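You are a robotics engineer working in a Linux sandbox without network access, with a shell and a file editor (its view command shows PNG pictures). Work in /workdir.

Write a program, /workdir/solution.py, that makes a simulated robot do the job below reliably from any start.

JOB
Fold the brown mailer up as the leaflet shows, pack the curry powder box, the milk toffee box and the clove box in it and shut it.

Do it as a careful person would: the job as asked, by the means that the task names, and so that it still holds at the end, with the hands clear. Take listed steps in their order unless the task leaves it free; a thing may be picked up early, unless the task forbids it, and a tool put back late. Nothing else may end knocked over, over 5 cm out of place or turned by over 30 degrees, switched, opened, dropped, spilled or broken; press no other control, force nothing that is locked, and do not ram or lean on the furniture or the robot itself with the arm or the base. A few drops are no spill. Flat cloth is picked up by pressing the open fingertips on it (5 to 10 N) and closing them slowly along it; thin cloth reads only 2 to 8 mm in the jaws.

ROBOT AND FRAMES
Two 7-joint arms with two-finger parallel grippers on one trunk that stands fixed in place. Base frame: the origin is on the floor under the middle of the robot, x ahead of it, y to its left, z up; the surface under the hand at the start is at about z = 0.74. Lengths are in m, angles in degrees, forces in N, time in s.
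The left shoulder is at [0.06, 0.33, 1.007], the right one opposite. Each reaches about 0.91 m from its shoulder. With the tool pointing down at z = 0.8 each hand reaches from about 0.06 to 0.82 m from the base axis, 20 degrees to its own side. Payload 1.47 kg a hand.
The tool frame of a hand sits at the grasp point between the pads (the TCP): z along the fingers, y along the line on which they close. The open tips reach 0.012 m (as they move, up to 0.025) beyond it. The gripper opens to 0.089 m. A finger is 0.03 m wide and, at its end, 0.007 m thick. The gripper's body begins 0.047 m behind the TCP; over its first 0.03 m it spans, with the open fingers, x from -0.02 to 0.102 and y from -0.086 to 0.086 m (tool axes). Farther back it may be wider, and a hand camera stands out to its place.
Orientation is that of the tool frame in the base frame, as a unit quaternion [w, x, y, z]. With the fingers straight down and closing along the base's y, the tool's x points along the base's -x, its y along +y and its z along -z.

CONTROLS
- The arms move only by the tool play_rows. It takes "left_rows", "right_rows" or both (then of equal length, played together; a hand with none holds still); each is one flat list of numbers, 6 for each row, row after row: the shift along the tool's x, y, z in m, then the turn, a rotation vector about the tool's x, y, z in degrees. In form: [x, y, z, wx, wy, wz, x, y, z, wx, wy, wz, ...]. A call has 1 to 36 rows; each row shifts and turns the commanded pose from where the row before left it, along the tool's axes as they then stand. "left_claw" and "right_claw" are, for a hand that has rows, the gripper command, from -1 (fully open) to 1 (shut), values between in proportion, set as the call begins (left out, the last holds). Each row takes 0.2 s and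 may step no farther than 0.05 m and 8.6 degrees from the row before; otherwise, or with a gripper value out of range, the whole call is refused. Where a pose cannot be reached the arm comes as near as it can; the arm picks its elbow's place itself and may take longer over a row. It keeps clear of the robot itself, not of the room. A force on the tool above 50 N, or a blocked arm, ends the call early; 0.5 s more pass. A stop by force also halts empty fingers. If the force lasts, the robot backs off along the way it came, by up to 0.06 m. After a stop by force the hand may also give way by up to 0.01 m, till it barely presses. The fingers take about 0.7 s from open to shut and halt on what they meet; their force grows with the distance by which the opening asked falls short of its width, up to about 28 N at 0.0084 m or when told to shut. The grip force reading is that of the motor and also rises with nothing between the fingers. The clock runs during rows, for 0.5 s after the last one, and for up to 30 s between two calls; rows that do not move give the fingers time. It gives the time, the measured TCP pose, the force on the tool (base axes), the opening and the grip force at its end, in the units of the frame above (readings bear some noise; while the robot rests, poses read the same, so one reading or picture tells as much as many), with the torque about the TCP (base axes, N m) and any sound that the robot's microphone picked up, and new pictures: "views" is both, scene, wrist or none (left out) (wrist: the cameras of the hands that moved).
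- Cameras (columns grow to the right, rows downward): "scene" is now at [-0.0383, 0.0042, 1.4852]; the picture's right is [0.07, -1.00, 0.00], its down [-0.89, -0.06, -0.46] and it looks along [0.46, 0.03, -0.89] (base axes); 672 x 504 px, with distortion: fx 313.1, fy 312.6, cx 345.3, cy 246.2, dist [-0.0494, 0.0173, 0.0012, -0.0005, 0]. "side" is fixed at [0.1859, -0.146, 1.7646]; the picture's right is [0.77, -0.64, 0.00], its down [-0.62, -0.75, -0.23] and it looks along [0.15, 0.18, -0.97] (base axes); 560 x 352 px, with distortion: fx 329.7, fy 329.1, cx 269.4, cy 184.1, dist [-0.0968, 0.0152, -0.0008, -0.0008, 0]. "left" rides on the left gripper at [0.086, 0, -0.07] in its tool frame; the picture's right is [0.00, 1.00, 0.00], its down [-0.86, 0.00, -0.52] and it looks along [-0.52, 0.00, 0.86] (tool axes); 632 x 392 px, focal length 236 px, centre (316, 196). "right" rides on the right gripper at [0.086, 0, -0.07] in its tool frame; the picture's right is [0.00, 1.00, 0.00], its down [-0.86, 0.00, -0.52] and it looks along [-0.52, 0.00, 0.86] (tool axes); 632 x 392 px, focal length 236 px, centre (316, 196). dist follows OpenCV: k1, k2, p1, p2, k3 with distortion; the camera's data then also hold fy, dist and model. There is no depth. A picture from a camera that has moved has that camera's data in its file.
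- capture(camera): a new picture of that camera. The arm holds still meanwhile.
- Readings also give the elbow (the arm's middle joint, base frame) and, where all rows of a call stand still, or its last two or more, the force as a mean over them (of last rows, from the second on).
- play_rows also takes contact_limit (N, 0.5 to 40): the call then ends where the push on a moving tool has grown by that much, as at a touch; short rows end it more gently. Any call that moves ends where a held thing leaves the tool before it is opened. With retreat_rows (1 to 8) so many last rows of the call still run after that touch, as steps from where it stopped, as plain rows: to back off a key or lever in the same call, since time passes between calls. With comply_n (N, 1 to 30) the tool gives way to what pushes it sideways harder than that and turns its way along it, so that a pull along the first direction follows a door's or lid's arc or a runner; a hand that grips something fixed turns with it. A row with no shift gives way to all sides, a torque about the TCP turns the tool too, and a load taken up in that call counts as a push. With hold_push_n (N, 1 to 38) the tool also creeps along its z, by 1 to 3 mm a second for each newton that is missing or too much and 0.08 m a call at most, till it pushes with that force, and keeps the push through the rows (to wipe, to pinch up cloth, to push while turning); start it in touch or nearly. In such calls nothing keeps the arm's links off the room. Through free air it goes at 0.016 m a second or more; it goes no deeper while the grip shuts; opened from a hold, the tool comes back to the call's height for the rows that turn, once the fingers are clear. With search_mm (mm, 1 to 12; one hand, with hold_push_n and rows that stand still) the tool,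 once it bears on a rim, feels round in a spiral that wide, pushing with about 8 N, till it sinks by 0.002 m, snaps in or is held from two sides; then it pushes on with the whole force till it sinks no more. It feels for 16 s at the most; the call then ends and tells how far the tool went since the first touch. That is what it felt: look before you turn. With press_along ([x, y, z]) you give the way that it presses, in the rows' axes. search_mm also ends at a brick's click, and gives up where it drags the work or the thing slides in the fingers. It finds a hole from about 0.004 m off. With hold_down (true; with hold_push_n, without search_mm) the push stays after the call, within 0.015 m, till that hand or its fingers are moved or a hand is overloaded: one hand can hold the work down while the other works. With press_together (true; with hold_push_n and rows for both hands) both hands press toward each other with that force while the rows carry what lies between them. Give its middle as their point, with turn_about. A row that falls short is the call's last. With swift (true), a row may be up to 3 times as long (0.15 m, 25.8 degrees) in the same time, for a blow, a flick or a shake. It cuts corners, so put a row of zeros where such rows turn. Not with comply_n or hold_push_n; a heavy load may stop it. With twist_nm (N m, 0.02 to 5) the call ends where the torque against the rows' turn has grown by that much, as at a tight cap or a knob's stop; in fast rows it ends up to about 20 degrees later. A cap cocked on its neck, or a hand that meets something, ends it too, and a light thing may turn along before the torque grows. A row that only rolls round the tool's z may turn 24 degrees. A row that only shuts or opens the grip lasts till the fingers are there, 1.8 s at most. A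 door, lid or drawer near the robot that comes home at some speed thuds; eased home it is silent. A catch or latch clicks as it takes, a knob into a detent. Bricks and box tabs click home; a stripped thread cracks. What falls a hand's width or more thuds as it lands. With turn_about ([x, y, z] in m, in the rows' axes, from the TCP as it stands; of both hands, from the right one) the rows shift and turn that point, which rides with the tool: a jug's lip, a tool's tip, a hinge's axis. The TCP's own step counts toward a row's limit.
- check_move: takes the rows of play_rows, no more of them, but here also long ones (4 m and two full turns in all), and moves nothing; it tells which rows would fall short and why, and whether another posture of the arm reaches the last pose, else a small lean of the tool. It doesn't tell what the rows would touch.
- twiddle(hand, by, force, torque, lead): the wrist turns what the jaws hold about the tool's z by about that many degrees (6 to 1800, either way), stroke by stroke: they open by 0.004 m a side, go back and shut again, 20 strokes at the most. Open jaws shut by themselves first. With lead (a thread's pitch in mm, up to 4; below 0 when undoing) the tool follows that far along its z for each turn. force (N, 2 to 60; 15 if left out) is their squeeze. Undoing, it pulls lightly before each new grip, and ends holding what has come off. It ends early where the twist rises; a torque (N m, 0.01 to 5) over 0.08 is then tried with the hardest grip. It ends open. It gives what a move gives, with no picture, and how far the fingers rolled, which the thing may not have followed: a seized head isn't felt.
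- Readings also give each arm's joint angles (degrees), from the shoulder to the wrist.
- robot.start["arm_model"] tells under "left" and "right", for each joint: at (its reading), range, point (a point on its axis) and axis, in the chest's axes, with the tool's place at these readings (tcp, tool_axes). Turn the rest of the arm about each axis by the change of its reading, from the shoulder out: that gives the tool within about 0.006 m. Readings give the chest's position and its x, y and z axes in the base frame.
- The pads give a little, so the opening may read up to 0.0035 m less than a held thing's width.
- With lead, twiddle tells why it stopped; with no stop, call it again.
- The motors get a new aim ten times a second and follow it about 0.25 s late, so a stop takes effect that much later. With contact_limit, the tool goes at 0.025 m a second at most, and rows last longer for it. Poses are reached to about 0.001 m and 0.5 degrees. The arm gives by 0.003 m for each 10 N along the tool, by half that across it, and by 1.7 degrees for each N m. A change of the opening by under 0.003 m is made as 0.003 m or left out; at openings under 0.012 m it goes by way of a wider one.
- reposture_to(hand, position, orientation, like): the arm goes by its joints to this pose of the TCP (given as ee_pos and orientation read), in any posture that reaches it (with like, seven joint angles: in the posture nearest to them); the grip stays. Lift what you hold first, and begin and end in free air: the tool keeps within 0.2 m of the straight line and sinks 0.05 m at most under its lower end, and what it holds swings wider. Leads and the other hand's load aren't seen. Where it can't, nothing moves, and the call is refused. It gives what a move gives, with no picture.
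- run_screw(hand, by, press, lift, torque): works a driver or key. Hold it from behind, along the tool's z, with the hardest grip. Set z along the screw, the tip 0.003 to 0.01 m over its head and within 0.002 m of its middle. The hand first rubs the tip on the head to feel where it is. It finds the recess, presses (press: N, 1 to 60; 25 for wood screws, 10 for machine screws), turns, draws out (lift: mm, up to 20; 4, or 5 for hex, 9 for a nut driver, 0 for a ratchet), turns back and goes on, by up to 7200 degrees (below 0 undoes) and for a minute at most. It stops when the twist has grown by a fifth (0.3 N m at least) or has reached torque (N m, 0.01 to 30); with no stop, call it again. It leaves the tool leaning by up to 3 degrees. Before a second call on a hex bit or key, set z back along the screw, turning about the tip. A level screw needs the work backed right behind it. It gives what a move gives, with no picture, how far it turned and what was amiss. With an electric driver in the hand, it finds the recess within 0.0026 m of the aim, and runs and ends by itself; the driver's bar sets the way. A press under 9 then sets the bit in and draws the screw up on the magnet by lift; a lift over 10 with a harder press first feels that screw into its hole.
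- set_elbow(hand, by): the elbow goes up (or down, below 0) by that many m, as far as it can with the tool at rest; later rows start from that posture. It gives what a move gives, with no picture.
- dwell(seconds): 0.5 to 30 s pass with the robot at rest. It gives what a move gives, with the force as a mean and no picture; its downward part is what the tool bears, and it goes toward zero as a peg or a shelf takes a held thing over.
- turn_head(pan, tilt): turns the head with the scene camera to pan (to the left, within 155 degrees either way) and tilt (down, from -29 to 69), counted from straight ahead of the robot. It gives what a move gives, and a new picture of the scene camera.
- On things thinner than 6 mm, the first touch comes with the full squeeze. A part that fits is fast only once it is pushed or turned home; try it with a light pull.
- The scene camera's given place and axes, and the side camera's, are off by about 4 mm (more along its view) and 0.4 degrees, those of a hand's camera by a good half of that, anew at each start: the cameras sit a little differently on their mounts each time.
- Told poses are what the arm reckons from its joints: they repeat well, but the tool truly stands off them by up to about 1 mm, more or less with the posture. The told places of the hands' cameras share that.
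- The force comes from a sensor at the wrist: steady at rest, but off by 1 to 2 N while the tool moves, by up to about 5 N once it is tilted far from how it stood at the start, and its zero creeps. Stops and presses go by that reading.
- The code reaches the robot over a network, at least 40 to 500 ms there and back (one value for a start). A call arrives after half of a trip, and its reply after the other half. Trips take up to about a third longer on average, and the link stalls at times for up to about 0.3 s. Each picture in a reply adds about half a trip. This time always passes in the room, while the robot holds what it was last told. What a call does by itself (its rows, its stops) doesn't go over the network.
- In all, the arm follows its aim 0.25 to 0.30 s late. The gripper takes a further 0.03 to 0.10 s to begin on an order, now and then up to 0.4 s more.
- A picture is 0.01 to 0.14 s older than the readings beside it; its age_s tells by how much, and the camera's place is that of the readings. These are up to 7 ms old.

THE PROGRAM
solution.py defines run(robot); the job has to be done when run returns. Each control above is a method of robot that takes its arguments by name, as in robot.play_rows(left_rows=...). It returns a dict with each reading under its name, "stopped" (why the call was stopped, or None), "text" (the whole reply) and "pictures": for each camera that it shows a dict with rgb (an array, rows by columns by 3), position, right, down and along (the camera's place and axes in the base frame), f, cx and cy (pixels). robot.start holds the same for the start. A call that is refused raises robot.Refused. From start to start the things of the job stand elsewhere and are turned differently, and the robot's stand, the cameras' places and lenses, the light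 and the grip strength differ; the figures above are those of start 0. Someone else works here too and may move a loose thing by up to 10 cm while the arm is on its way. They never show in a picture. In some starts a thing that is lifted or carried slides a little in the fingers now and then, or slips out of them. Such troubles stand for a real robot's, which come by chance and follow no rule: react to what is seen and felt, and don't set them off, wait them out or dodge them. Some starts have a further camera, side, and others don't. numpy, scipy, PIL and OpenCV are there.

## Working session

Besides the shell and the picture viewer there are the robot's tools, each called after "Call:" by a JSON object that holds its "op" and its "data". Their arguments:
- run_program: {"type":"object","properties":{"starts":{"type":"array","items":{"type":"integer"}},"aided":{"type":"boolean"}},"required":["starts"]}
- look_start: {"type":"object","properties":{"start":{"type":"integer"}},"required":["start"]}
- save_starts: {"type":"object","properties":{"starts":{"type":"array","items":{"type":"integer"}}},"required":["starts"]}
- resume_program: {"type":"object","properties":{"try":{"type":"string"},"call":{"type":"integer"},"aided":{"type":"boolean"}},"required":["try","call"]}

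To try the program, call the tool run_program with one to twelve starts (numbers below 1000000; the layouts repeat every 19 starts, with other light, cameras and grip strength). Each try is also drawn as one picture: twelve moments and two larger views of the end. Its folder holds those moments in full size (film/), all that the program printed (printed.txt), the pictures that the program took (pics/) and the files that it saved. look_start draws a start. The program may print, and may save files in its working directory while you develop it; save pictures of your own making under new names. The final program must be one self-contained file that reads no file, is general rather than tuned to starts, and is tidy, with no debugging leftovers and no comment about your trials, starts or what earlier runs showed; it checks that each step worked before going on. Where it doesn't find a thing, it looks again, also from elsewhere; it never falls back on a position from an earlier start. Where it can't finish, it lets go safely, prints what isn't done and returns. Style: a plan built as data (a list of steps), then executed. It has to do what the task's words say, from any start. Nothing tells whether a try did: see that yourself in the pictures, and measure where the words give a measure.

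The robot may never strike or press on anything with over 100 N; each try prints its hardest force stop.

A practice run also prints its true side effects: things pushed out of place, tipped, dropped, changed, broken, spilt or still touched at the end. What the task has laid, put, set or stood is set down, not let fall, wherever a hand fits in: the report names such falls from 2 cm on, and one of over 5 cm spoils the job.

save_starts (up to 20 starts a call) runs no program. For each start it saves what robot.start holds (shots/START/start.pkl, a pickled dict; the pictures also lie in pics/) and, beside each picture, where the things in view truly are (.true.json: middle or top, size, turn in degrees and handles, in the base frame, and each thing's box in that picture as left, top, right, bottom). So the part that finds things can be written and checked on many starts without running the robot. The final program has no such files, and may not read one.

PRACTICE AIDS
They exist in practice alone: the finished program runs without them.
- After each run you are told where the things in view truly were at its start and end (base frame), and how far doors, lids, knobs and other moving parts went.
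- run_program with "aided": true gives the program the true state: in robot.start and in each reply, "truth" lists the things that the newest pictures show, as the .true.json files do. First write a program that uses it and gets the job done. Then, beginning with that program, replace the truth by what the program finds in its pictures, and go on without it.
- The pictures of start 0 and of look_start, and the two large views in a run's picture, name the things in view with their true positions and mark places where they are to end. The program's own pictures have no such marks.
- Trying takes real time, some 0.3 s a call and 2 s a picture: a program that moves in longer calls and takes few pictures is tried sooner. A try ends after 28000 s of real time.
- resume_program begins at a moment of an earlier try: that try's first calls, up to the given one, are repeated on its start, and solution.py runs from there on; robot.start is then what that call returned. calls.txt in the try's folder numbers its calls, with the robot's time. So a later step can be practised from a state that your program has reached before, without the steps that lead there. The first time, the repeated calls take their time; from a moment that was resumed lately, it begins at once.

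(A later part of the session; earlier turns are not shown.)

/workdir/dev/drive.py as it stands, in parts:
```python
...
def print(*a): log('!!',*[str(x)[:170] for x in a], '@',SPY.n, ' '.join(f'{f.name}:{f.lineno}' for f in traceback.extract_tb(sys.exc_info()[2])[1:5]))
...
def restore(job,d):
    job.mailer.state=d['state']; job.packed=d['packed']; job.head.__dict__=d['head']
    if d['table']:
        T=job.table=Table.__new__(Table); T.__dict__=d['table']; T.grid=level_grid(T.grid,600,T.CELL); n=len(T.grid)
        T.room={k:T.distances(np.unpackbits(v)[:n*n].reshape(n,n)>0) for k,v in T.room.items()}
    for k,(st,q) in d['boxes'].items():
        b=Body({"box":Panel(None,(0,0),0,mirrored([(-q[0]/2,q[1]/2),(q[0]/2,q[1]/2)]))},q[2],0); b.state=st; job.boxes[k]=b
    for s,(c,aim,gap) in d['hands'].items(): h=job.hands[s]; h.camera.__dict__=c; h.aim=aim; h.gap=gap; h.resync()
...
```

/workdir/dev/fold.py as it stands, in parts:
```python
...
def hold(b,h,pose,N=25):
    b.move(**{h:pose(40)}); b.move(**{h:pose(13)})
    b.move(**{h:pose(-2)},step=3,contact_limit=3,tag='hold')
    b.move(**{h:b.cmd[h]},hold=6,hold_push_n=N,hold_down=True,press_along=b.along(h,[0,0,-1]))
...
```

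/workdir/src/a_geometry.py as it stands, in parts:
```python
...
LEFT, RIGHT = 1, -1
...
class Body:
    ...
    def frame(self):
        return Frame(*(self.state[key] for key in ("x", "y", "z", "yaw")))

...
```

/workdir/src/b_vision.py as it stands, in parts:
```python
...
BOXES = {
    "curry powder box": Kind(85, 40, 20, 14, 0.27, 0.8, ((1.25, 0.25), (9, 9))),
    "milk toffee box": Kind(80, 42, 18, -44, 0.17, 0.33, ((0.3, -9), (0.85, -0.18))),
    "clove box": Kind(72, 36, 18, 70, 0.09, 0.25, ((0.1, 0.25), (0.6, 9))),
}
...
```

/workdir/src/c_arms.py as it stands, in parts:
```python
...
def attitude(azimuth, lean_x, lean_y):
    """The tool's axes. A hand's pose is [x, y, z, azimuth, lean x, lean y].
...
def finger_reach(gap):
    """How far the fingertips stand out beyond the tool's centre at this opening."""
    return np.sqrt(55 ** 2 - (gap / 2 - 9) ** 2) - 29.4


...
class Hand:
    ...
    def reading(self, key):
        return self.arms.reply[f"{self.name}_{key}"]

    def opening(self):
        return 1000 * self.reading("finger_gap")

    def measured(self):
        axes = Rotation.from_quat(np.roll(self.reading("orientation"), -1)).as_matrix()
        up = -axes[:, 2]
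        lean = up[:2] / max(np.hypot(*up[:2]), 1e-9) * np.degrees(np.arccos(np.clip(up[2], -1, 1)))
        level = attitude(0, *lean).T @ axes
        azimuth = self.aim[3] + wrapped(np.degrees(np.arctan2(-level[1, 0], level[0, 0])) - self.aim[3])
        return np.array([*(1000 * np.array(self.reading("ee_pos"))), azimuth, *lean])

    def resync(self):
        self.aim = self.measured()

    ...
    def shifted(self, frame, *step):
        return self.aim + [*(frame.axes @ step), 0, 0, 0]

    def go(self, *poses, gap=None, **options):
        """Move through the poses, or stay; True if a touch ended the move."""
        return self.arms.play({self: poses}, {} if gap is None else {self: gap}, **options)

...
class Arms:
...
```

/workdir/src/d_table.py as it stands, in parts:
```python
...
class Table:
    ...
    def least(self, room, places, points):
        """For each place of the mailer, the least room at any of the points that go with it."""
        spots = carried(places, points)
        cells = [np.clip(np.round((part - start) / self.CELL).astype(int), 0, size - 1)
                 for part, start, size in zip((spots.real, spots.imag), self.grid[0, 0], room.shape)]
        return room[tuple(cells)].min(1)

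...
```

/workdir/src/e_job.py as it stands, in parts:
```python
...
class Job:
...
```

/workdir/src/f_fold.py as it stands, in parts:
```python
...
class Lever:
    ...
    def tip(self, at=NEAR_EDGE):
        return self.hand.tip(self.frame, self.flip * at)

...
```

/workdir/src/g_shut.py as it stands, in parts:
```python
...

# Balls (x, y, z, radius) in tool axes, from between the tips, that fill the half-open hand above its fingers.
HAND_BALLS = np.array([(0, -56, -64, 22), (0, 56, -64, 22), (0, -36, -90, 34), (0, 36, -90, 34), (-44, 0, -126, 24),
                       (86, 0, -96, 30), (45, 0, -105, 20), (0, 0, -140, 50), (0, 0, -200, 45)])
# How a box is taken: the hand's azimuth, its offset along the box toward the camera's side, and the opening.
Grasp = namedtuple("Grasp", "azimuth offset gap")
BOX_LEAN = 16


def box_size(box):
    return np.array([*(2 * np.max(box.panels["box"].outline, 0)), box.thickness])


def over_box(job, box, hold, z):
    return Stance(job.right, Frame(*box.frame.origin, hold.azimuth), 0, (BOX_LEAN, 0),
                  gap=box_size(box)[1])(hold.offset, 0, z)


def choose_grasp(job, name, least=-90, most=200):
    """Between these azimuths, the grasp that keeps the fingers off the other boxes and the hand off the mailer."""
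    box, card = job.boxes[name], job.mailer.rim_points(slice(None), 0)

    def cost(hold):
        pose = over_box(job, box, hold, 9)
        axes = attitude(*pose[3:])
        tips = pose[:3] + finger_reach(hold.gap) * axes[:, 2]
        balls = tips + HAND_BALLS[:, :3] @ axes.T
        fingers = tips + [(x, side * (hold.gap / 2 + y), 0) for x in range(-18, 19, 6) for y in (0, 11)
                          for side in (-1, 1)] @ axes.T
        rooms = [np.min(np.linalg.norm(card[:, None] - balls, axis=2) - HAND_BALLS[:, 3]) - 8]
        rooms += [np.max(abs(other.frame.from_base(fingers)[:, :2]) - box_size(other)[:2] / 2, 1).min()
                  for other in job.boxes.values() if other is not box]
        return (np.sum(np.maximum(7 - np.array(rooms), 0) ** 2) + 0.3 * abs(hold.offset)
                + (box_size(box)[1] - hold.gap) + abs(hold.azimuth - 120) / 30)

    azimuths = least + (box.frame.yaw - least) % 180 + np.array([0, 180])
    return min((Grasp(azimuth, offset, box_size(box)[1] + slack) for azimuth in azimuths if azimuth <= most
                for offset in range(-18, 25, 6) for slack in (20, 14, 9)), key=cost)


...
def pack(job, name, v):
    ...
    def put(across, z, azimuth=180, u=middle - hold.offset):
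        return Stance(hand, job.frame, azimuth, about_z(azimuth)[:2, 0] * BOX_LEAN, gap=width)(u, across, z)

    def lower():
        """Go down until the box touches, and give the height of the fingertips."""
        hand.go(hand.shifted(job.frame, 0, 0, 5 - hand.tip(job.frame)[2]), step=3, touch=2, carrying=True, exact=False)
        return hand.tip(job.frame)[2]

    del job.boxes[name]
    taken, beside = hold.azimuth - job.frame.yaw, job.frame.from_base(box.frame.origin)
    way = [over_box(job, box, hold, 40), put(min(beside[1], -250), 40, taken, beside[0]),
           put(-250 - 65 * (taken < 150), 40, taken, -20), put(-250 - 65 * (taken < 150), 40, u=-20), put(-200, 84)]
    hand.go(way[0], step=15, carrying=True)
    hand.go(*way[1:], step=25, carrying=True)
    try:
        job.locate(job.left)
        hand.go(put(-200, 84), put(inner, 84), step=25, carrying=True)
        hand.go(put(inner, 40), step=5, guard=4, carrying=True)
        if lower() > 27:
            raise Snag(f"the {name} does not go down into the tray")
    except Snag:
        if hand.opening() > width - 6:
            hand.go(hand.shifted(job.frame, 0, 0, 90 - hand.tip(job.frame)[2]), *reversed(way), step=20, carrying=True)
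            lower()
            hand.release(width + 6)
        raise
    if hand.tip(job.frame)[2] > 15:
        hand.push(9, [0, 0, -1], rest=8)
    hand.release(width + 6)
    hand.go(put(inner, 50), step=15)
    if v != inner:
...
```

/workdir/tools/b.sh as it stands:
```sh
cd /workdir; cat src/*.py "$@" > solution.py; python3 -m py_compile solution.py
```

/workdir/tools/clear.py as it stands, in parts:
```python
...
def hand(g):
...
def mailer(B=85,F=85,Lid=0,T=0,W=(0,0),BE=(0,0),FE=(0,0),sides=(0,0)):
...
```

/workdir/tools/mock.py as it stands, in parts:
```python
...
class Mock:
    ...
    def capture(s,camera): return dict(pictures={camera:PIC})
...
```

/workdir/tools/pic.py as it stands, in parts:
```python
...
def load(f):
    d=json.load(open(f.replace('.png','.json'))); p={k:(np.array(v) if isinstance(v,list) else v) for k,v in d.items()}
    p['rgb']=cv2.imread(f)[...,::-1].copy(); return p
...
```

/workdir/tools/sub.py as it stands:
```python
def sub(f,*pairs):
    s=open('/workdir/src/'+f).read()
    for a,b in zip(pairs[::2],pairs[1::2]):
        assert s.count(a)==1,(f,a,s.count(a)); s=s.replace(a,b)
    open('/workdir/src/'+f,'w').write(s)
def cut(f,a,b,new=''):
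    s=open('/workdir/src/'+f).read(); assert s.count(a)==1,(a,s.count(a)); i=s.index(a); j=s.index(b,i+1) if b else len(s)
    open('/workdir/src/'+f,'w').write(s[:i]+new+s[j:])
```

View /tmp/m.png

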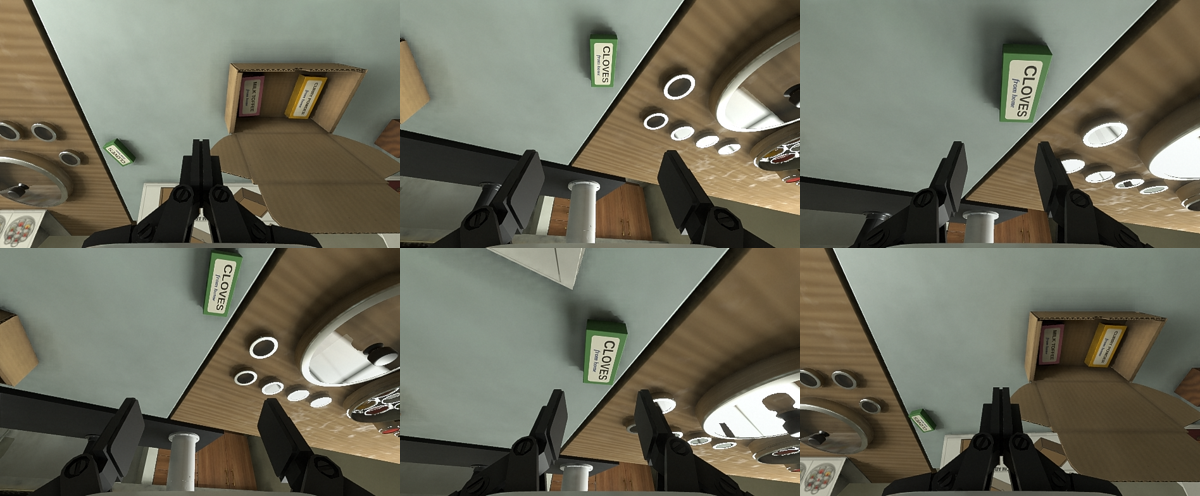

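```bash
cd /workdir; python3 - <<'EOF'
from PIL import Image
import json
ns=['519_right','542_right','546_right','548_right']
im=Image.new('RGB',(2*474,2*294))
for i,n in enumerate(ns):
    im.paste(Image.open(f'runs/070_start199/pics/{n}.png').convert('RGB').resize((474,294)),((i%2)*474,(i//2)*294))
    j=json.load(open(f'runs/070_start199/pics/{n}.json')); print(n,j['position'],j['along'])
im.save('/tmp/m.png')
EOF
cat src/d_table.py
```

```text
519_right [0.7187, -0.1345, 0.8711] [-0.6696, -0.298, -0.6804]
542_right [0.2895, 0.0381, 1.0372] [0.5153, -0.0058, -0.857]
546_right [0.5147, -0.2068, 0.9699] [0.7034, 0.1971, -0.683]
548_right [0.5174, -0.2093, 0.8708] [0.7035, 0.1976, -0.6827]
# ---------------------------------------------------------------- room on the table

# A patch of the mailer's frame that must be free from this height up.
Zone = namedtuple("Zone", "u v height")
# A point of the mailer's frame that must lie between these distances from the shoulder on that side.
Reach = namedtuple("Reach", "side u v least most")
# What a piece of work needs; depth is how far the floor's middle lies behind the table's edge.
Needs = namedtuple("Needs", "depth zones reaches")
SHOULDERS = {LEFT: 60 + 330j, RIGHT: 60 - 330j}
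# Where both arms work well on the mailer (x, y, yaw), and the cost that is borne rather than move it.
HANDY_PLACE, HANDY_SPAN, STAYING_WORTH = np.array([395, 150, 0]), np.array([50, 70, 10]), 8


def carried(places, points):
    """For each place (x, y, yaw) of the mailer, where its points (u, v) lie, as complex numbers."""
    return (places[:, :1] + 1j * places[:, 1:2]
            + np.exp(1j * np.radians(places[:, 2:])) * (points[:, 0] + 1j * points[:, 1]))


class Table:
    """How much room there is on the table at several heights, and where its front edge runs."""
    CELL = 5
    HEIGHTS = (3, 35, 65, 100, 150)

    def __init__(self, views, mailer, boxes):
        self.grid = level_grid(mailer.frame.origin + [100, 0, 0], 600, self.CELL)
        bare = [self.bare(view) for view in views]
        self.edge = self.front_edge(self.seen(views, bare, 0), mailer.frame.origin)
        for view, image in zip(views, bare):
            for body, grow in [(mailer, 5)] + [(box, 13) for box in boxes]:
                image += cv2.dilate(view.silhouette(body), np.ones((grow, grow))) * (view.lit > 0.5)
        free, self.room = self.depth(self.grid) < 12, {}
        for height in self.HEIGHTS:
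            free = free | self.seen(views, bare, height)
            self.room[height] = self.distances(ndimage.binary_opening(~free, np.ones((2, 2))))

    @staticmethod
    def bare(view):
        alike = (abs(cv2.blur(view.warmth, (3, 3))) < 0.08) & (abs(cv2.blur(view.green, (3, 3))) < 0.05)
        alike[int(0.87 * view.shape[0]):] = False
        return ndimage.binary_opening(alike & (view.light > -0.9), np.ones((5, 5))).astype(np.float32)

    def seen(self, views, images, height):
        """Where one of the views looks through the point at this height on to bare table."""
        return np.any([sample(image, view.project(self.grid + [0, 0, height])) > 0.9
                       for view, image in zip(views, images)], 0)

    def front_edge(self, bare, near):
        """Slope and offset of the edge's x over y."""
        bare = ndimage.binary_opening(bare, np.ones((5, 5)))
        x, y = (self.grid[1:][bare[1:] & ~bare[:-1]][:, :2] - [self.CELL / 2, 0]).T
        usable = (abs(x - near[0] + 150) < 150) & (abs(y - near[1]) < 400)
        x, y = x[usable], y[usable]
        if len(x) < 10:
            raise Snag("the table's edge is not to be seen")
        lines = [(slope, offset) for slope in np.arange(-0.3, 0.3, 0.01)
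                 for offset in np.unique((x - slope * y) // 3 * 3)]
        slope, offset = max(lines, key=lambda line: np.sum(abs(x - np.polyval(line, y)) < 5))
        close = abs(x - slope * y - offset) < 8
        return np.polyfit(y[close], x[close], 1)

    def depth(self, points):
        """How far the points lie behind the front edge."""
        return points[..., 0] - np.polyval(self.edge, points[..., 1])

    def distances(self, taken):
        return self.CELL * (ndimage.distance_transform_edt(~taken) - ndimage.distance_transform_edt(taken))

    def box_room(self, boxes):
        taken = np.zeros(self.grid.shape[:2], bool)
        taken[0, 0] = True
        for box in boxes:
            half = np.max(box.panels["box"].outline, 0)
            taken |= np.all(abs(box.frame.from_base(self.grid)[..., :2]) < half, -1)
        return self.distances(taken)

    def least(self, room, places, points):
        """For each place of the mailer, the least room at any of the points that go with it."""
        spots = carried(places, points)
        cells = [np.clip(np.round((part - start) / self.CELL).astype(int), 0, size - 1)
                 for part, start, size in zip((spots.real, spots.imag), self.grid[0, 0], room.shape)]
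        return room[tuple(cells)].min(1)

    def crowding(self, places, zones, box_room):
        """For each place of the mailer, a cost for zones that come near fixed things or the boxes."""
        cost = np.zeros(len(places))
        for zone in zones:
            points = np.array([(u, v) for u in np.linspace(*zone.u, int(np.ptp(zone.u) / 14) + 2)
                               for v in np.linspace(*zone.v, int(np.ptp(zone.v) / 14) + 2)])
            on_rim = np.isin(points[:, 0], zone.u) | np.isin(points[:, 1], zone.v)
            points = np.concatenate([points[on_rim], points[~on_rim][::3]])
            room = self.least(self.room[zone.height], places, points)
            cost += np.maximum(22 - room, 0) ** 2 / 4 + 10 * np.maximum(8 - room, 0) ** 2
            if zone.height == self.HEIGHTS[0]:
                room = self.least(box_room, places, points)
                cost += np.maximum(22 - room, 0) ** 2 / 8 + np.maximum(8 - room, 0) ** 2
        return cost

    def best_place(self, now, needs, footprint, boxes, shunned):
        """The place (x, y, yaw) to which the mailer should be drawn for a piece of work, or None if it may stay."""
        box_room = self.box_room(boxes)
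        steps = np.mgrid[-160:161:8, -160:161:8, -24:25:4].reshape(3, -1).T
        places = np.vstack([now, steps + [now[0], now[1], 0]])
        cost = np.sum((np.maximum(abs(places - HANDY_PLACE) - HANDY_SPAN, 0) / [5, 5, 1]) ** 2, 1)
        cost += np.sum(((places - HANDY_PLACE) / [20, 50, 4]) ** 2, 1)
        cost += np.maximum(needs.depth - self.depth(places), 0) ** 2
        for reach in needs.reaches:
            distance = abs(carried(places, np.array([[reach.u, reach.v]]))[:, 0] - SHOULDERS[reach.side])
            cost += (distance - np.clip(distance, reach.least, reach.most)) ** 2
        for place in shunned:
            cost += 100 * (np.linalg.norm((places - place) * [1, 1, 2], axis=1) < 35)
        cost += self.crowding(places, footprint + needs.zones, box_room)
        cost[0] -= STAYING_WORTH
        best = np.argsort(cost)[:1500]
        on_way = [self.crowding(now + share * (places[best] - now), footprint, box_room)
                  for share in (0.2, 0.4, 0.6, 0.8)]
        cost = cost[best] + np.maximum(np.max(on_way, 0) - self.crowding(places[:1], footprint, box_room), 0) / 2
        choice = best[cost.argmin()]
        return places[choice] if choice else None
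```

View /tmp/m.png

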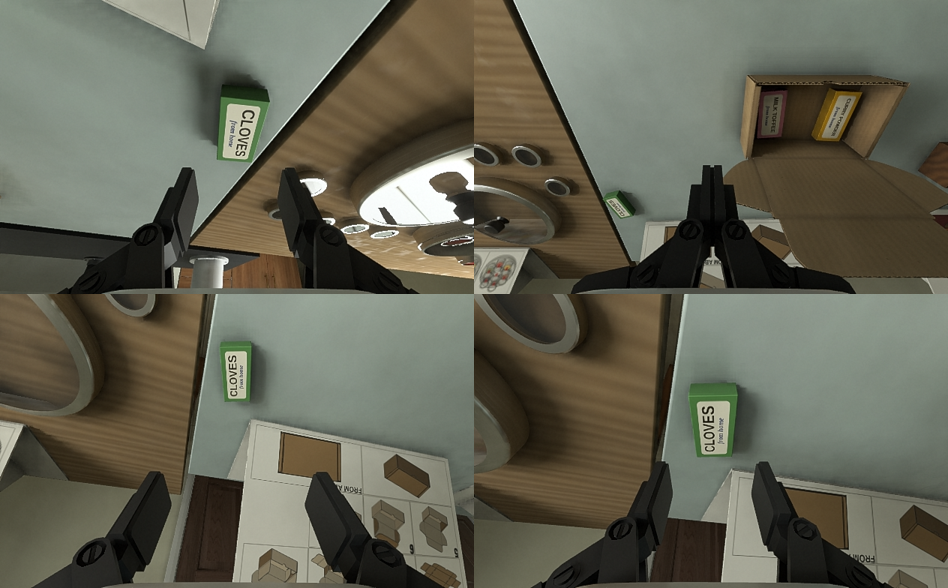

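```bash
cd /workdir; cat > dev/e18.py <<'EOF'

def run(robot):
    np.set_printoptions(suppress=True,linewidth=200,precision=2)
    A=Arms(robot); h=A.hands[RIGHT]; h.resync()
    print([j["range"] for j in robot.start.get("arm_model",{}).get("right",{}).get("joints",[])] if "arm_model" in robot.start else "")
    def show(t,pics=False):
        print(t, h.measured(), round(h.opening(),1), np.array(h.reading("contact_force")),np.array(h.reading("moment")), np.array(h.reading("joint angles")))
        if pics:
            T={}
            for c in ("right","scene"): T|={x["name"]:x for x in robot.capture(camera=c).get("truth",[])}
            for k in T:
                if k in("clove box","leaflet"): print("    ",k,{a:b for a,b in T[k].items() if a not in("name","box")})
    show("start",1)
    start=h.aim.copy()
    for d in (6,12,16,20):
        h.go(start-[0,0,d,0,0,0],step=3,exact=False); show(d)
    show("end",1)
EOF
sh tools/b.sh dev/e18.py; python3 - <<'EOF'
import pickle,glob,numpy as np
np.set_printoptions(suppress=True,linewidth=200,precision=0)
s=pickle.load(open(sorted(glob.glob('/workdir/shots/*/start.pkl'))[0],'rb')); m=s['arm_model']['right']; print(type(m), [j['range'] for j in (m['joints'] if isinstance(m,dict) else m) if 'range' in j])
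R=[]
for f in glob.glob('/workdir/runs/06[579]*/track.pkl'):
    T=pickle.load(open(f,'rb'))
    for n,who,h,p,g,J,e,x in T:
        if h=='right' and 20<g<50 and p[2]<775 and p[1]<30 and abs(np.hypot(*p[4:])-16)<1.5: R.append([*p[:4],np.degrees(np.arctan2(p[1]+330,p[0]-60)),*J])
R=np.array(R); R=R[np.argsort(R[:,3]-R[:,4])]; print(len(R)); print(R[::12]); print(R[-6:])
EOF
```

```text
Traceback (most recent call last):
  File "<stdin>", line 3, in <module>
KeyError: 'joints'
```

Call:
{"op": "resume_program", "data": {"try": "070_start199", "call": 467, "aided": true}}

```text
start 199: the program ran to its end; ended at 1014 s after 8 calls; force stops 0; side effects: mailer leaflet is still touched; picture: runs/075_start199/film.png
truly, at the start (base frame, m): brown mailer middle [0.337, 0.163, 0.741], turned -98.0 degrees; curry powder box middle [0.524, -0.062, 0.75], turned 18.0 degrees; brown mailer inside top [0.341, 0.162, 0.743], turned -98.0 degrees; milk toffee box middle [0.406, -0.136, 0.749], turned 9.0 degrees; clove box middle [0.547, -0.166, 0.749], turned -154.0 degrees; brown mailer left lid wing middle [0.523, 0.245, 0.741], turned to 0.0 degrees (shut 90.0, open 0.0); brown mailer lid middle [0.508, 0.14, 0.741], turned to -0.0 degrees (shut 90.0, open 0.0); brown mailer left back ear middle [0.437, 0.268, 0.741], turned to 0.0 degrees (shut 90.0, open 0.0); brown mailer back wall middle [0.423, 0.151, 0.741], turned to -0.0 degrees (shut 90.0, open 0.0); brown mailer tuck flap middle [0.589, 0.129, 0.741], turned to -0.0 degrees (shut 90.0, open 0.0); brown mailer left outer wall middle [0.354, 0.288, 0.741], turned to -0.0 degrees (shut 90.0, open 0.0); brown mailer right lid wing middle [0.494, 0.033, 0.741], turned to 0.0 degrees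 (shut 90.0, open 0.0); brown mailer left wall top middle [0.358, 0.322, 0.741], turned to 0.0 degrees (shut 90.0, open 0.0); brown mailer right back ear middle [0.406, 0.035, 0.741], turned to 0.0 degrees (shut 90.0, open 0.0); brown mailer left inner wall middle [0.363, 0.355, 0.741], turned to 0.0 degrees (shut 90.0, open 0.0); leaflet middle [0.77, 0.078, 0.873], turned -91.0 degrees
truly, at the end (base frame, m): brown mailer middle [0.396, 0.189, 0.741], turned -90.0 degrees; curry powder box middle [0.402, 0.243, 0.753], turned -3.0 degrees; brown mailer inside top [0.4, 0.189, 0.743], turned -90.0 degrees; milk toffee box middle [0.398, 0.135, 0.752], turned 4.0 degrees; clove box middle [0.622, -0.178, 0.749], turned -163.0 degrees; brown mailer left lid wing middle [0.455, 0.295, 0.858], turned to -0.1 degrees (shut 90.0, open 0.0); cup lid middle [0.567, -0.3, 0.746], turned 90.0 degrees; brown mailer tuck flap middle [0.453, 0.188, 0.939], turned to 0.9 degrees (shut 90.0, open 0.0); brown mailer left wall top middle [0.397, 0.281, 0.803], turned to 84.3 degrees (shut 90.0, open 0.0); brown mailer lid middle [0.454, 0.188, 0.857], turned to 0.9 degrees (shut 90.0, open 0.0); brown mailer left outer wall middle [0.397, 0.285, 0.772], turned to 89.6 degrees (shut 90.0, open 0.0); brown mailer left inner wall middle [0.397, 0.278, 0.773], turned to 95.0 degrees (shut 90.0, open 0.0); brown mailer left front ear middle [0.365, 0.281, 0.771], turned to 89.5 degrees (shut 90.0, open 0.0); cup lid middle [0.485, -0.322, 0.746], turned 90.0 degrees; brown mailer left back ear middle [0.429, 0.281, 0.771], turned to 89.5 degrees (shut 90.0, open 0.0); brown mailer front wall middle [0.34, 0.189, 0.772], turned to 89.2 degrees (shut 90.0, open 0.0)
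truly, parts that move: brown mailer left lid wing turns from 90 (shut) to 0 (open) degrees: 0 at the start, -0.1 to 0 on the way, -0.1 at the end; brown mailer lid turns from 90 (shut) to 0 (open) degrees: -0 at the start, -0.1 to 13.9 on the way, 0.9 at the end; brown mailer left back ear turns from 90 (shut) to 0 (open) degrees: 0 at the start, -22.2 to 132.5 on the way, 89.5 at the end; brown mailer back wall turns from 90 (shut) to 0 (open) degrees: -0 at the start, -0 to 146.1 on the way, 89.1 at the end; brown mailer tuck flap turns from 90 (shut) to 0 (open) degrees: -0 at the start, -0 to 4.3 on the way, 0.9 at the end; brown mailer left outer wall turns from 90 (shut) to 0 (open) degrees: -0 at the start, -0 to 90.3 on the way, 89.6 at the end; brown mailer right lid wing turns from 90 (shut) to 0 (open) degrees: 0 at the start, 0 to 0.1 on the way, 0 at the end; brown mailer left wall top turns from 90 (shut) to 0 (open) degrees: 0 at the start, 0 to 98.7 on the way, 84.3 at the end
[]
start [ 627.3  -176.1   801.     18.35   15.06    4.76] 56.0 [-1.5  0.9  2.2] [-0.08 -0.29  0.08] [-13.1  56.7  46.3  72.9 -36.1  82.2  15.9]
     clove box {'centre': [0.622, -0.178, 0.749], 'size': [0.072, 0.036, 0.018], 'yaw': -163.0, 'tilt': 0, 'foot_top_z': [0.74, 0.758]}
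6 [ 627.3  -175.9   795.2    18.24   15.09    4.63] 56.0 [-1.   0.1  2.2] [ 0.   -0.26  0.  ] [-13.   57.1  46.1  73.  -36.3  81.6  16. ]
12 [ 628.   -176.    788.2    18.24   15.09    4.63] 56.0 [-0.5  0.9  1.6] [-0.12 -0.13  0.03] [-12.8  57.7  45.6  73.  -36.5  80.9  16. ]
16 [ 627.2  -177.    784.4    18.35   15.06    4.76] 56.0 [-1.   0.7  1.8] [-0.07 -0.21  0.05] [-13.   57.8  45.5  73.5 -36.6  80.4  16. ]
20 [ 626.6  -176.3   779.9    18.24   15.3     4.78] 56.0 [-0.9  0.5  1.7] [-0.09 -0.16  0.02] [-12.8  58.2  45.2  73.5 -36.7  80.1  16.1]
end [ 626.6  -176.3   779.9    18.24   15.3     4.78] 56.0 [-0.9  0.5  1.7] [-0.09 -0.16  0.02] [-12.8  58.2  45.2  73.5 -36.7  80.1  16.1]
     clove box {'centre': [0.622, -0.178, 0.749], 'size': [0.072, 0.036, 0.018], 'yaw': -163.0, 'tilt': 0, 'foot_top_z': [0.74, 0.758]}
```

```bash
cd /workdir; python3 - <<'EOF'
import pickle,glob,numpy as np
np.set_printoptions(suppress=True,linewidth=200,precision=0)
s=pickle.load(open(sorted(glob.glob('/workdir/shots/*/start.pkl'))[0],'rb')); m=s['arm_model']['right']; print({k:(v if k=='range' else None) for k,v in m.items()})
R=[]
for f in glob.glob('/workdir/runs/06[579]*/track.pkl'):
    T=pickle.load(open(f,'rb'))
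    for n,who,h,p,g,J,e,x in T:
        if h=='right' and 30<g<43 and p[2]<778 and p[1]<40 and abs(np.hypot(*p[4:])-16)<1.5: R.append([*p[:4],np.degrees(np.arctan2(p[1]+330,p[0]-60)),*J])
R=np.array(R); R=R[np.argsort(R[:,3]-R[:,4])]; print(len(R)); print(R[::8]); print(R[-5:])
EOF
```

```text
{'at': None, 'range': [[-175.0, 175.0], [-116.0, 118.0], [-175.0, 175.0], [-3.0, 181.0], [-175.0, 175.0], [-95.0, 178.0], [-175.0, 175.0]], 'point': None, 'axis': None, 'slides': None, 'tcp': None, 'tool_axes': None}
103
[[ 400. -138.  773.  -79.   29.  -90.  -18.  117.  144.   58.   37.   57.]
 [ 458.  -84.  774.   35.   32. -101.  -42.  127.  110.   34.   65.  -27.]
 [ 374. -198.  772.   35.   23.  -49.   31.   73.  139.  -40.   57.   20.]
 [ 317. -108.  772.   70.   41.  -70.  -18.  117.  143.   13.   44.  -35.]
 [ 502. -231.  773.   51.   13. -113.  -38.  126.  118.   26.   54.  -53.]
 [ 244. -142.  773.   89.   46.  -62.   14.  110.  158.  -33.   45.  -11.]
 [ 383. -148.  773.   84.   29.  -32.   27.   67.  137.  -47.   55.  -14.]
 [ 295. -191.  773.   94.   31.  -68.   21.  102.  158.  -49.   48.  -17.]
 [ 364. -227.  772.   87.   19.  -80.   -4.  106.  153.  -17.   34.  -46.]
 [ 618. -103.  773.  105.   22.   -5.   52.   44.   87.  -54.   68.  -48.]
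 [ 612. -175.  773.  133.   16.  -27.   50.   57.  105.  -70.   59.  -70.]
 [ 328.  -82.  772.  185.   43.  -46.   44.   87.  152.  -87.   51.  -77.]
 [ 512. -117.  773.  174.   25.  -39.   47.   69.  127.  -81.   49.  -91.]]
[[ 571.   -9.  773.  185.   32.  -19.   61.   66.  104.  -82.   58. -105.]
 [ 426.  -69.  773.  189.   35.  -41.   52.   78.  137.  -88.   54.  -92.]
 [ 640. -104.  772.  175.   21.  -26.   60.   62.   99.  -78.   56. -108.]
 [ 428.  -73.  773.  191.   35.  -30.   29.   62.  139.  -74.   31.  -98.]
 [ 572. -195.  773.  185.   15.  -55.   68.   78.  122.  -92.   61. -116.]]
```

```bash
cd /workdir; python3 - <<'EOF'
exec(open('tools/sub.py').read())
sub('d_table.py','''    def crowding(self, places, zones, box_room):''','''    def room_at(self, points, height):
        """The least room at this height round any of these points of the base frame."""
        return self.least(self.room[height], np.zeros((1, 3)), points)[0]

    def crowding(self, places, zones, box_room):''')
sub('g_shut.py','''def choose_grasp(job, name, least=-90, most=200):
    """Between these azimuths, the grasp that keeps the fingers off the other boxes and the hand off the mailer."""''',
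'''def choose_grasp(job, name, least=-90, most=230):
    """Between these azimuths, the grasp that keeps the hand off the other boxes, the mailer and things round about."""''',
'''        return (np.sum(np.maximum(7 - np.array(rooms), 0) ** 2) + 0.3 * abs(hold.offset)
                + (box_size(box)[1] - hold.gap) + abs(hold.azimuth - 120) / 30)''',
'''        crowded = np.clip(45 - job.table.room_at(balls[:7], 65), 0, 30)
        return (np.sum(np.maximum(7 - np.array(rooms), 0) ** 2) + crowded + 0.3 * abs(hold.offset)
                + (box_size(box)[1] - hold.gap) + abs(hold.azimuth - 120) / 30)''',
'''BOX_LEAN = 16
''','''BOX_LEAN = 16
# The fingertips' height at which a box clears the walls even after it has slid in the fingers.
OVER_WALLS = 102
''',
'put(-250 - 65 * (taken < 150), 40, u=-20), put(-200, 84)]','put(-250 - 65 * (taken < 150), 40, u=-20),\n           put(-200, 84)]',
'hand.go(put(-200, 84), put(inner, 84), step=25, carrying=True)','hand.go(put(-160, OVER_WALLS), put(inner, OVER_WALLS), step=25, carrying=True)',
'''            hand.go(hand.shifted(job.frame, 0, 0, 90 - hand.tip(job.frame)[2]), *reversed(way), step=20, carrying=True)''',
'''            hand.go(hand.shifted(job.frame, 0, 0, OVER_WALLS - hand.tip(job.frame)[2]), put(-160, OVER_WALLS),
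                    *reversed(way), step=20, carrying=True)''')
sub('g_shut.py','put(-250 - 65 * (taken < 150), 40, u=-20),\n           put(-200, 84)]','put(-250 - 65 * (taken < 150), 40, u=-20), put(-200, 84)]')
EOF
cat > tools/grasps.py <<'EOF'
import glob,pickle,zlib,sys,os
os.chdir('/tmp')
src=''.join(open(f).read() for f in sorted(glob.glob('/workdir/src/*.py'))+['/workdir/dev/hook.py','/workdir/dev/drive.py']); exec(src)
st=pickle.load(open(sorted(glob.glob('/workdir/shots/*/start.pkl'))[0],'rb'))
class R: start=st; Refused=Exception
seen=set(); maps=[]
for f in sorted(glob.glob('/workdir/runs/06[79]*/state_07.z')):
    n=int(f.split('start')[1].split('/')[0])
    if n%19 in seen: continue
    seen.add(n%19)
    job=Job(R); restore(job,pickle.loads(zlib.decompress(open(f,'rb').read()))); out=[]
    im=cv2.cvtColor(np.clip(job.table.room[65]*3+100,0,255).astype(np.uint8),cv2.COLOR_GRAY2BGR)
    for name in BOXES:
        if name not in job.boxes: continue
        h=_choose(job,name); ra=job.table.room_at; job.table.room_at=lambda *a:99; o=_choose(job,name,-90,200); job.table.room_at=ra
        def room(h):
            p=over_box(job,job.boxes[name],h,9); A=attitude(*p[3:]); return ra((p[:3]+finger_reach(h.gap)*A[:,2]+HAND_BALLS[:,:3]@A.T)[:7],65)
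        b=job.boxes[name].place; out.append(f"({b[0]:.0f},{b[1]:.0f}) {o.azimuth:.0f}/{o.offset} r{room(o):.0f}"+(f" -> {h.azimuth:.0f}/{h.offset} r{room(h):.0f}" if h!=o else ''))
        c=((b[:2]-job.table.grid[0,0,:2])/5).astype(int); cv2.circle(im,(int(c[1]),int(c[0])),3,(0,0,255),-1)
        del job.boxes[name]
    print_=__builtins__.print if hasattr(__builtins__,'print') else __builtins__['print']; print_(n,' | '.join(out)); maps.append(im[::-1,::-1][20:190])
maps+=[maps[0]*0]*(-len(maps)%5)
cv2.imwrite('/tmp/m.png',np.vstack([np.hstack(maps[i:i+5]) for i in range(0,len(maps),5)]))
EOF
python3 tools/grasps.py
```

```text
124 (383,-155) 84/0 r105 | (517,-117) 174/0 r96 | (527,-213) 26/0 r15 -> 26/24 r25
125 (333,-80) 186/0 r80 | (369,-201) 86/0 r30 -> 86/12 r45 | (620,11) 184/0 r85
126 (603,-201) 54/0 r50 | (497,-159) 41/0 r80 | (366,-199) 42/0 r40 -> 42/6 r45
127 (577,-10) 185/0 r145 | (361,-133) 53/0 r65 | (614,-177) 129/0 r20 -> 129/24 r36
128 (339,-40) 134/0 r100 | (582,2) 23/0 r45 -> 203/0 r115 | (463,-33) 77/0 r130
129 (279,-198) 76/0 r110 | (363,-232) 87/0 r80 | (497,-236) 51/0 r65
130 (267,-65) 115/0 r150 | (370,-110) 33/0 r70 | (499,-146) 55/0 r55
131 (397,-116) 106/0 r95 | (515,-130) 57/0 r75 | (645,-104) 175/0 r60
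132 (542,-32) 82/0 r111 | (315,-112) 71/0 r56 | (432,-69) 190/0 r40 -> 10/0 r47
133 (384,-201) 142/0 r35 -> 142/18 r45 | (481,-195) 102/0 r70 | (242,-148) 89/0 r115
134 (577,-196) 185/0 r15 -> 5/0 r20 | (464,-135) 69/0 r125 | (366,-199) 36/0 r35 -> 36/18 r45
135 (281,-124) 157/0 r50 | (381,-118) 69/0 r90 | (471,-104) 95/0 r105
136 (279,-32) 71/-18 r160 | (470,-86) 85/0 r125 | (353,-172) 33/0 r5
138 (295,-124) 116/0 r85 | (620,-109) 104/0 r38 -> 104/-12 r52 | (452,-87) 36/0 r95
139 (312,-89) 121/0 r120 | (528,-26) 156/0 r120 | (468,-117) 84/0 r95
140 (294,-193) 94/0 r120 | (380,-245) 159/0 r25 -> 159/18 r35 | (591,-240) 131/0 r55
```

View /tmp/m.png

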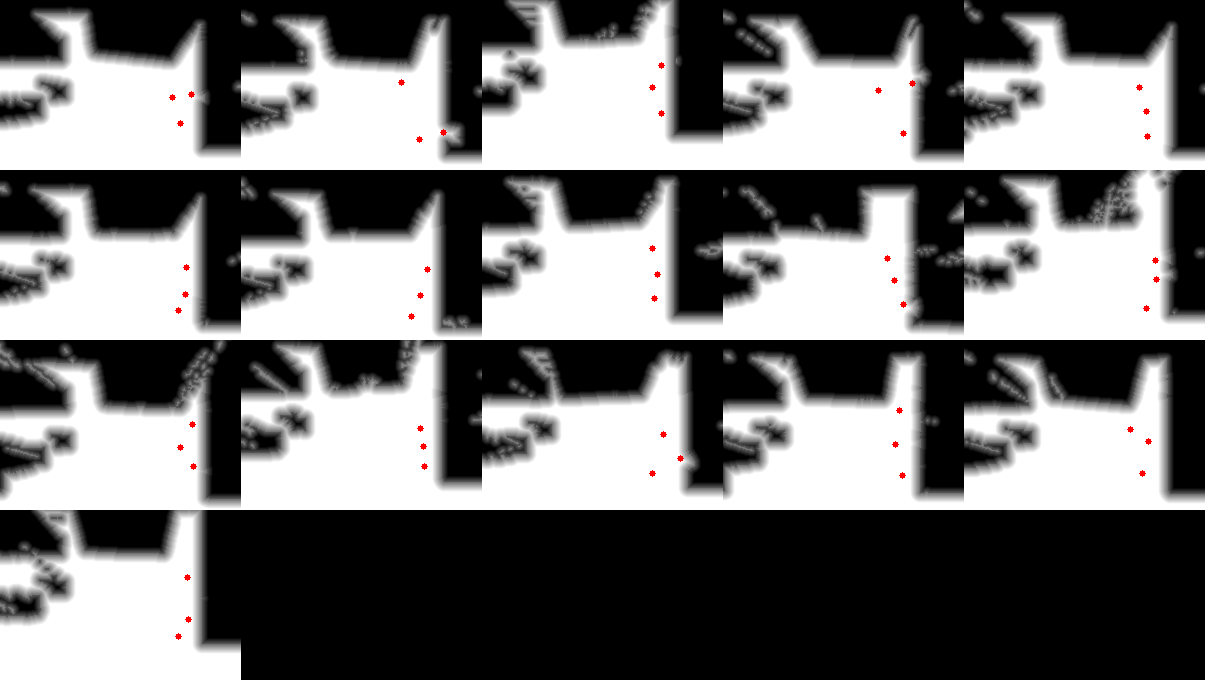

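```bash
cd /workdir; python3 - <<'EOF'
exec(open('tools/sub.py').read())
sub('d_table.py','''    def room_at(self, points, height):
        """The least room at this height round any of these points of the base frame."""
        return self.least(self.room[height], np.zeros((1, 3)), points)[0]''','''    def room_at(self, point, height):
        """The room at this height round a point of the base frame."""
        return self.least(self.room[height], np.zeros((1, 3)), np.array([point]))[0]''')
sub('g_shut.py','''job.table.room_at(balls[:7], 65), 0, 30)''','''job.table.room_at(balls[0], 65), 0, 30)''',
'''# Balls (x, y, z, radius) in tool axes, from between the tips, that fill the half-open hand above its fingers.
HAND_BALLS = np.array([(0, -56, -64, 22), (0, 56, -64, 22), (0, -36, -90, 34), (0, 36, -90, 34), (-44, 0, -126, 24),
                       (86, 0, -96, 30), (45, 0, -105, 20), (0, 0, -140, 50), (0, 0, -200, 45)])''',
'''# Balls (x, y, z, radius) in tool axes, from between the tips, that fill the camera and the rest of the half-open hand.
HAND_BALLS = np.array([(86, 0, -96, 30), (45, 0, -105, 20), (0, -56, -64, 22), (0, 56, -64, 22), (0, -36, -90, 34),
                       (0, 36, -90, 34), (-44, 0, -126, 24), (0, 0, -140, 50), (0, 0, -200, 45)])''',
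'''        crowded = np.clip(45''','''        camera_crowded = np.clip(45''','''** 2) + crowded +''','''** 2) + camera_crowded +''')
EOF
sed -i 's/@A.T)\[:7\]/@A.T)[0]/' tools/grasps.py; python3 tools/grasps.py
```

```text
124 (383,-155) 84/0 r220 | (517,-117) 174/0 r160 | (527,-213) 26/0 r86
125 (333,-80) 186/0 r130 | (369,-201) 86/0 r131 | (620,11) 184/0 r200
126 (603,-201) 54/0 r87 | (497,-159) 41/0 r164 | (366,-199) 42/0 r145
127 (577,-10) 185/0 r195 | (361,-133) 53/0 r170 | (614,-177) 129/0 r125
128 (339,-40) 134/0 r205 | (582,2) 23/0 r45 -> 203/0 r130 | (463,-33) 77/0 r240
129 (279,-198) 76/0 r225 | (363,-232) 87/0 r198 | (497,-236) 51/0 r102
130 (267,-65) 115/0 r255 | (370,-110) 33/0 r170 | (499,-146) 55/0 r115
131 (397,-116) 106/0 r210 | (515,-130) 57/0 r180 | (645,-104) 175/0 r125
132 (542,-32) 82/0 r111 | (315,-112) 71/0 r160 | (432,-69) 190/0 r81
133 (384,-201) 142/0 r135 | (481,-195) 102/0 r180 | (242,-148) 89/0 r230
134 (577,-196) 185/0 r65 | (464,-135) 69/0 r160 | (366,-199) 36/0 r135
135 (281,-124) 157/0 r141 | (381,-118) 69/0 r200 | (471,-104) 95/0 r220
136 (279,-32) 71/-18 r271 | (470,-86) 85/0 r190 | (353,-172) 33/0 r105
138 (295,-124) 116/0 r190 | (620,-109) 104/0 r80 | (452,-87) 36/0 r130
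139 (312,-89) 121/0 r225 | (528,-26) 156/0 r225 | (468,-117) 84/0 r170
140 (294,-193) 94/0 r235 | (380,-245) 159/0 r110 | (591,-240) 131/0 r160
```

```bash
cd /workdir; sh tools/b.sh; python3 tools/lint.py; sh tools/b.sh dev/hook.py dev/drive.py; python3 - <<'EOF'
s=open('/workdir/solution.py').read()
assert s.count('abs(hold.azimuth - 120) / 30')==1
open('/workdir/solution.py','w').write(s.replace('abs(hold.azimuth - 120) / 30','abs(hold.azimuth - 150) / 30'))
EOF
```

```text
unused def run
unused in __init__ {'image'}
[] 0 1715
```

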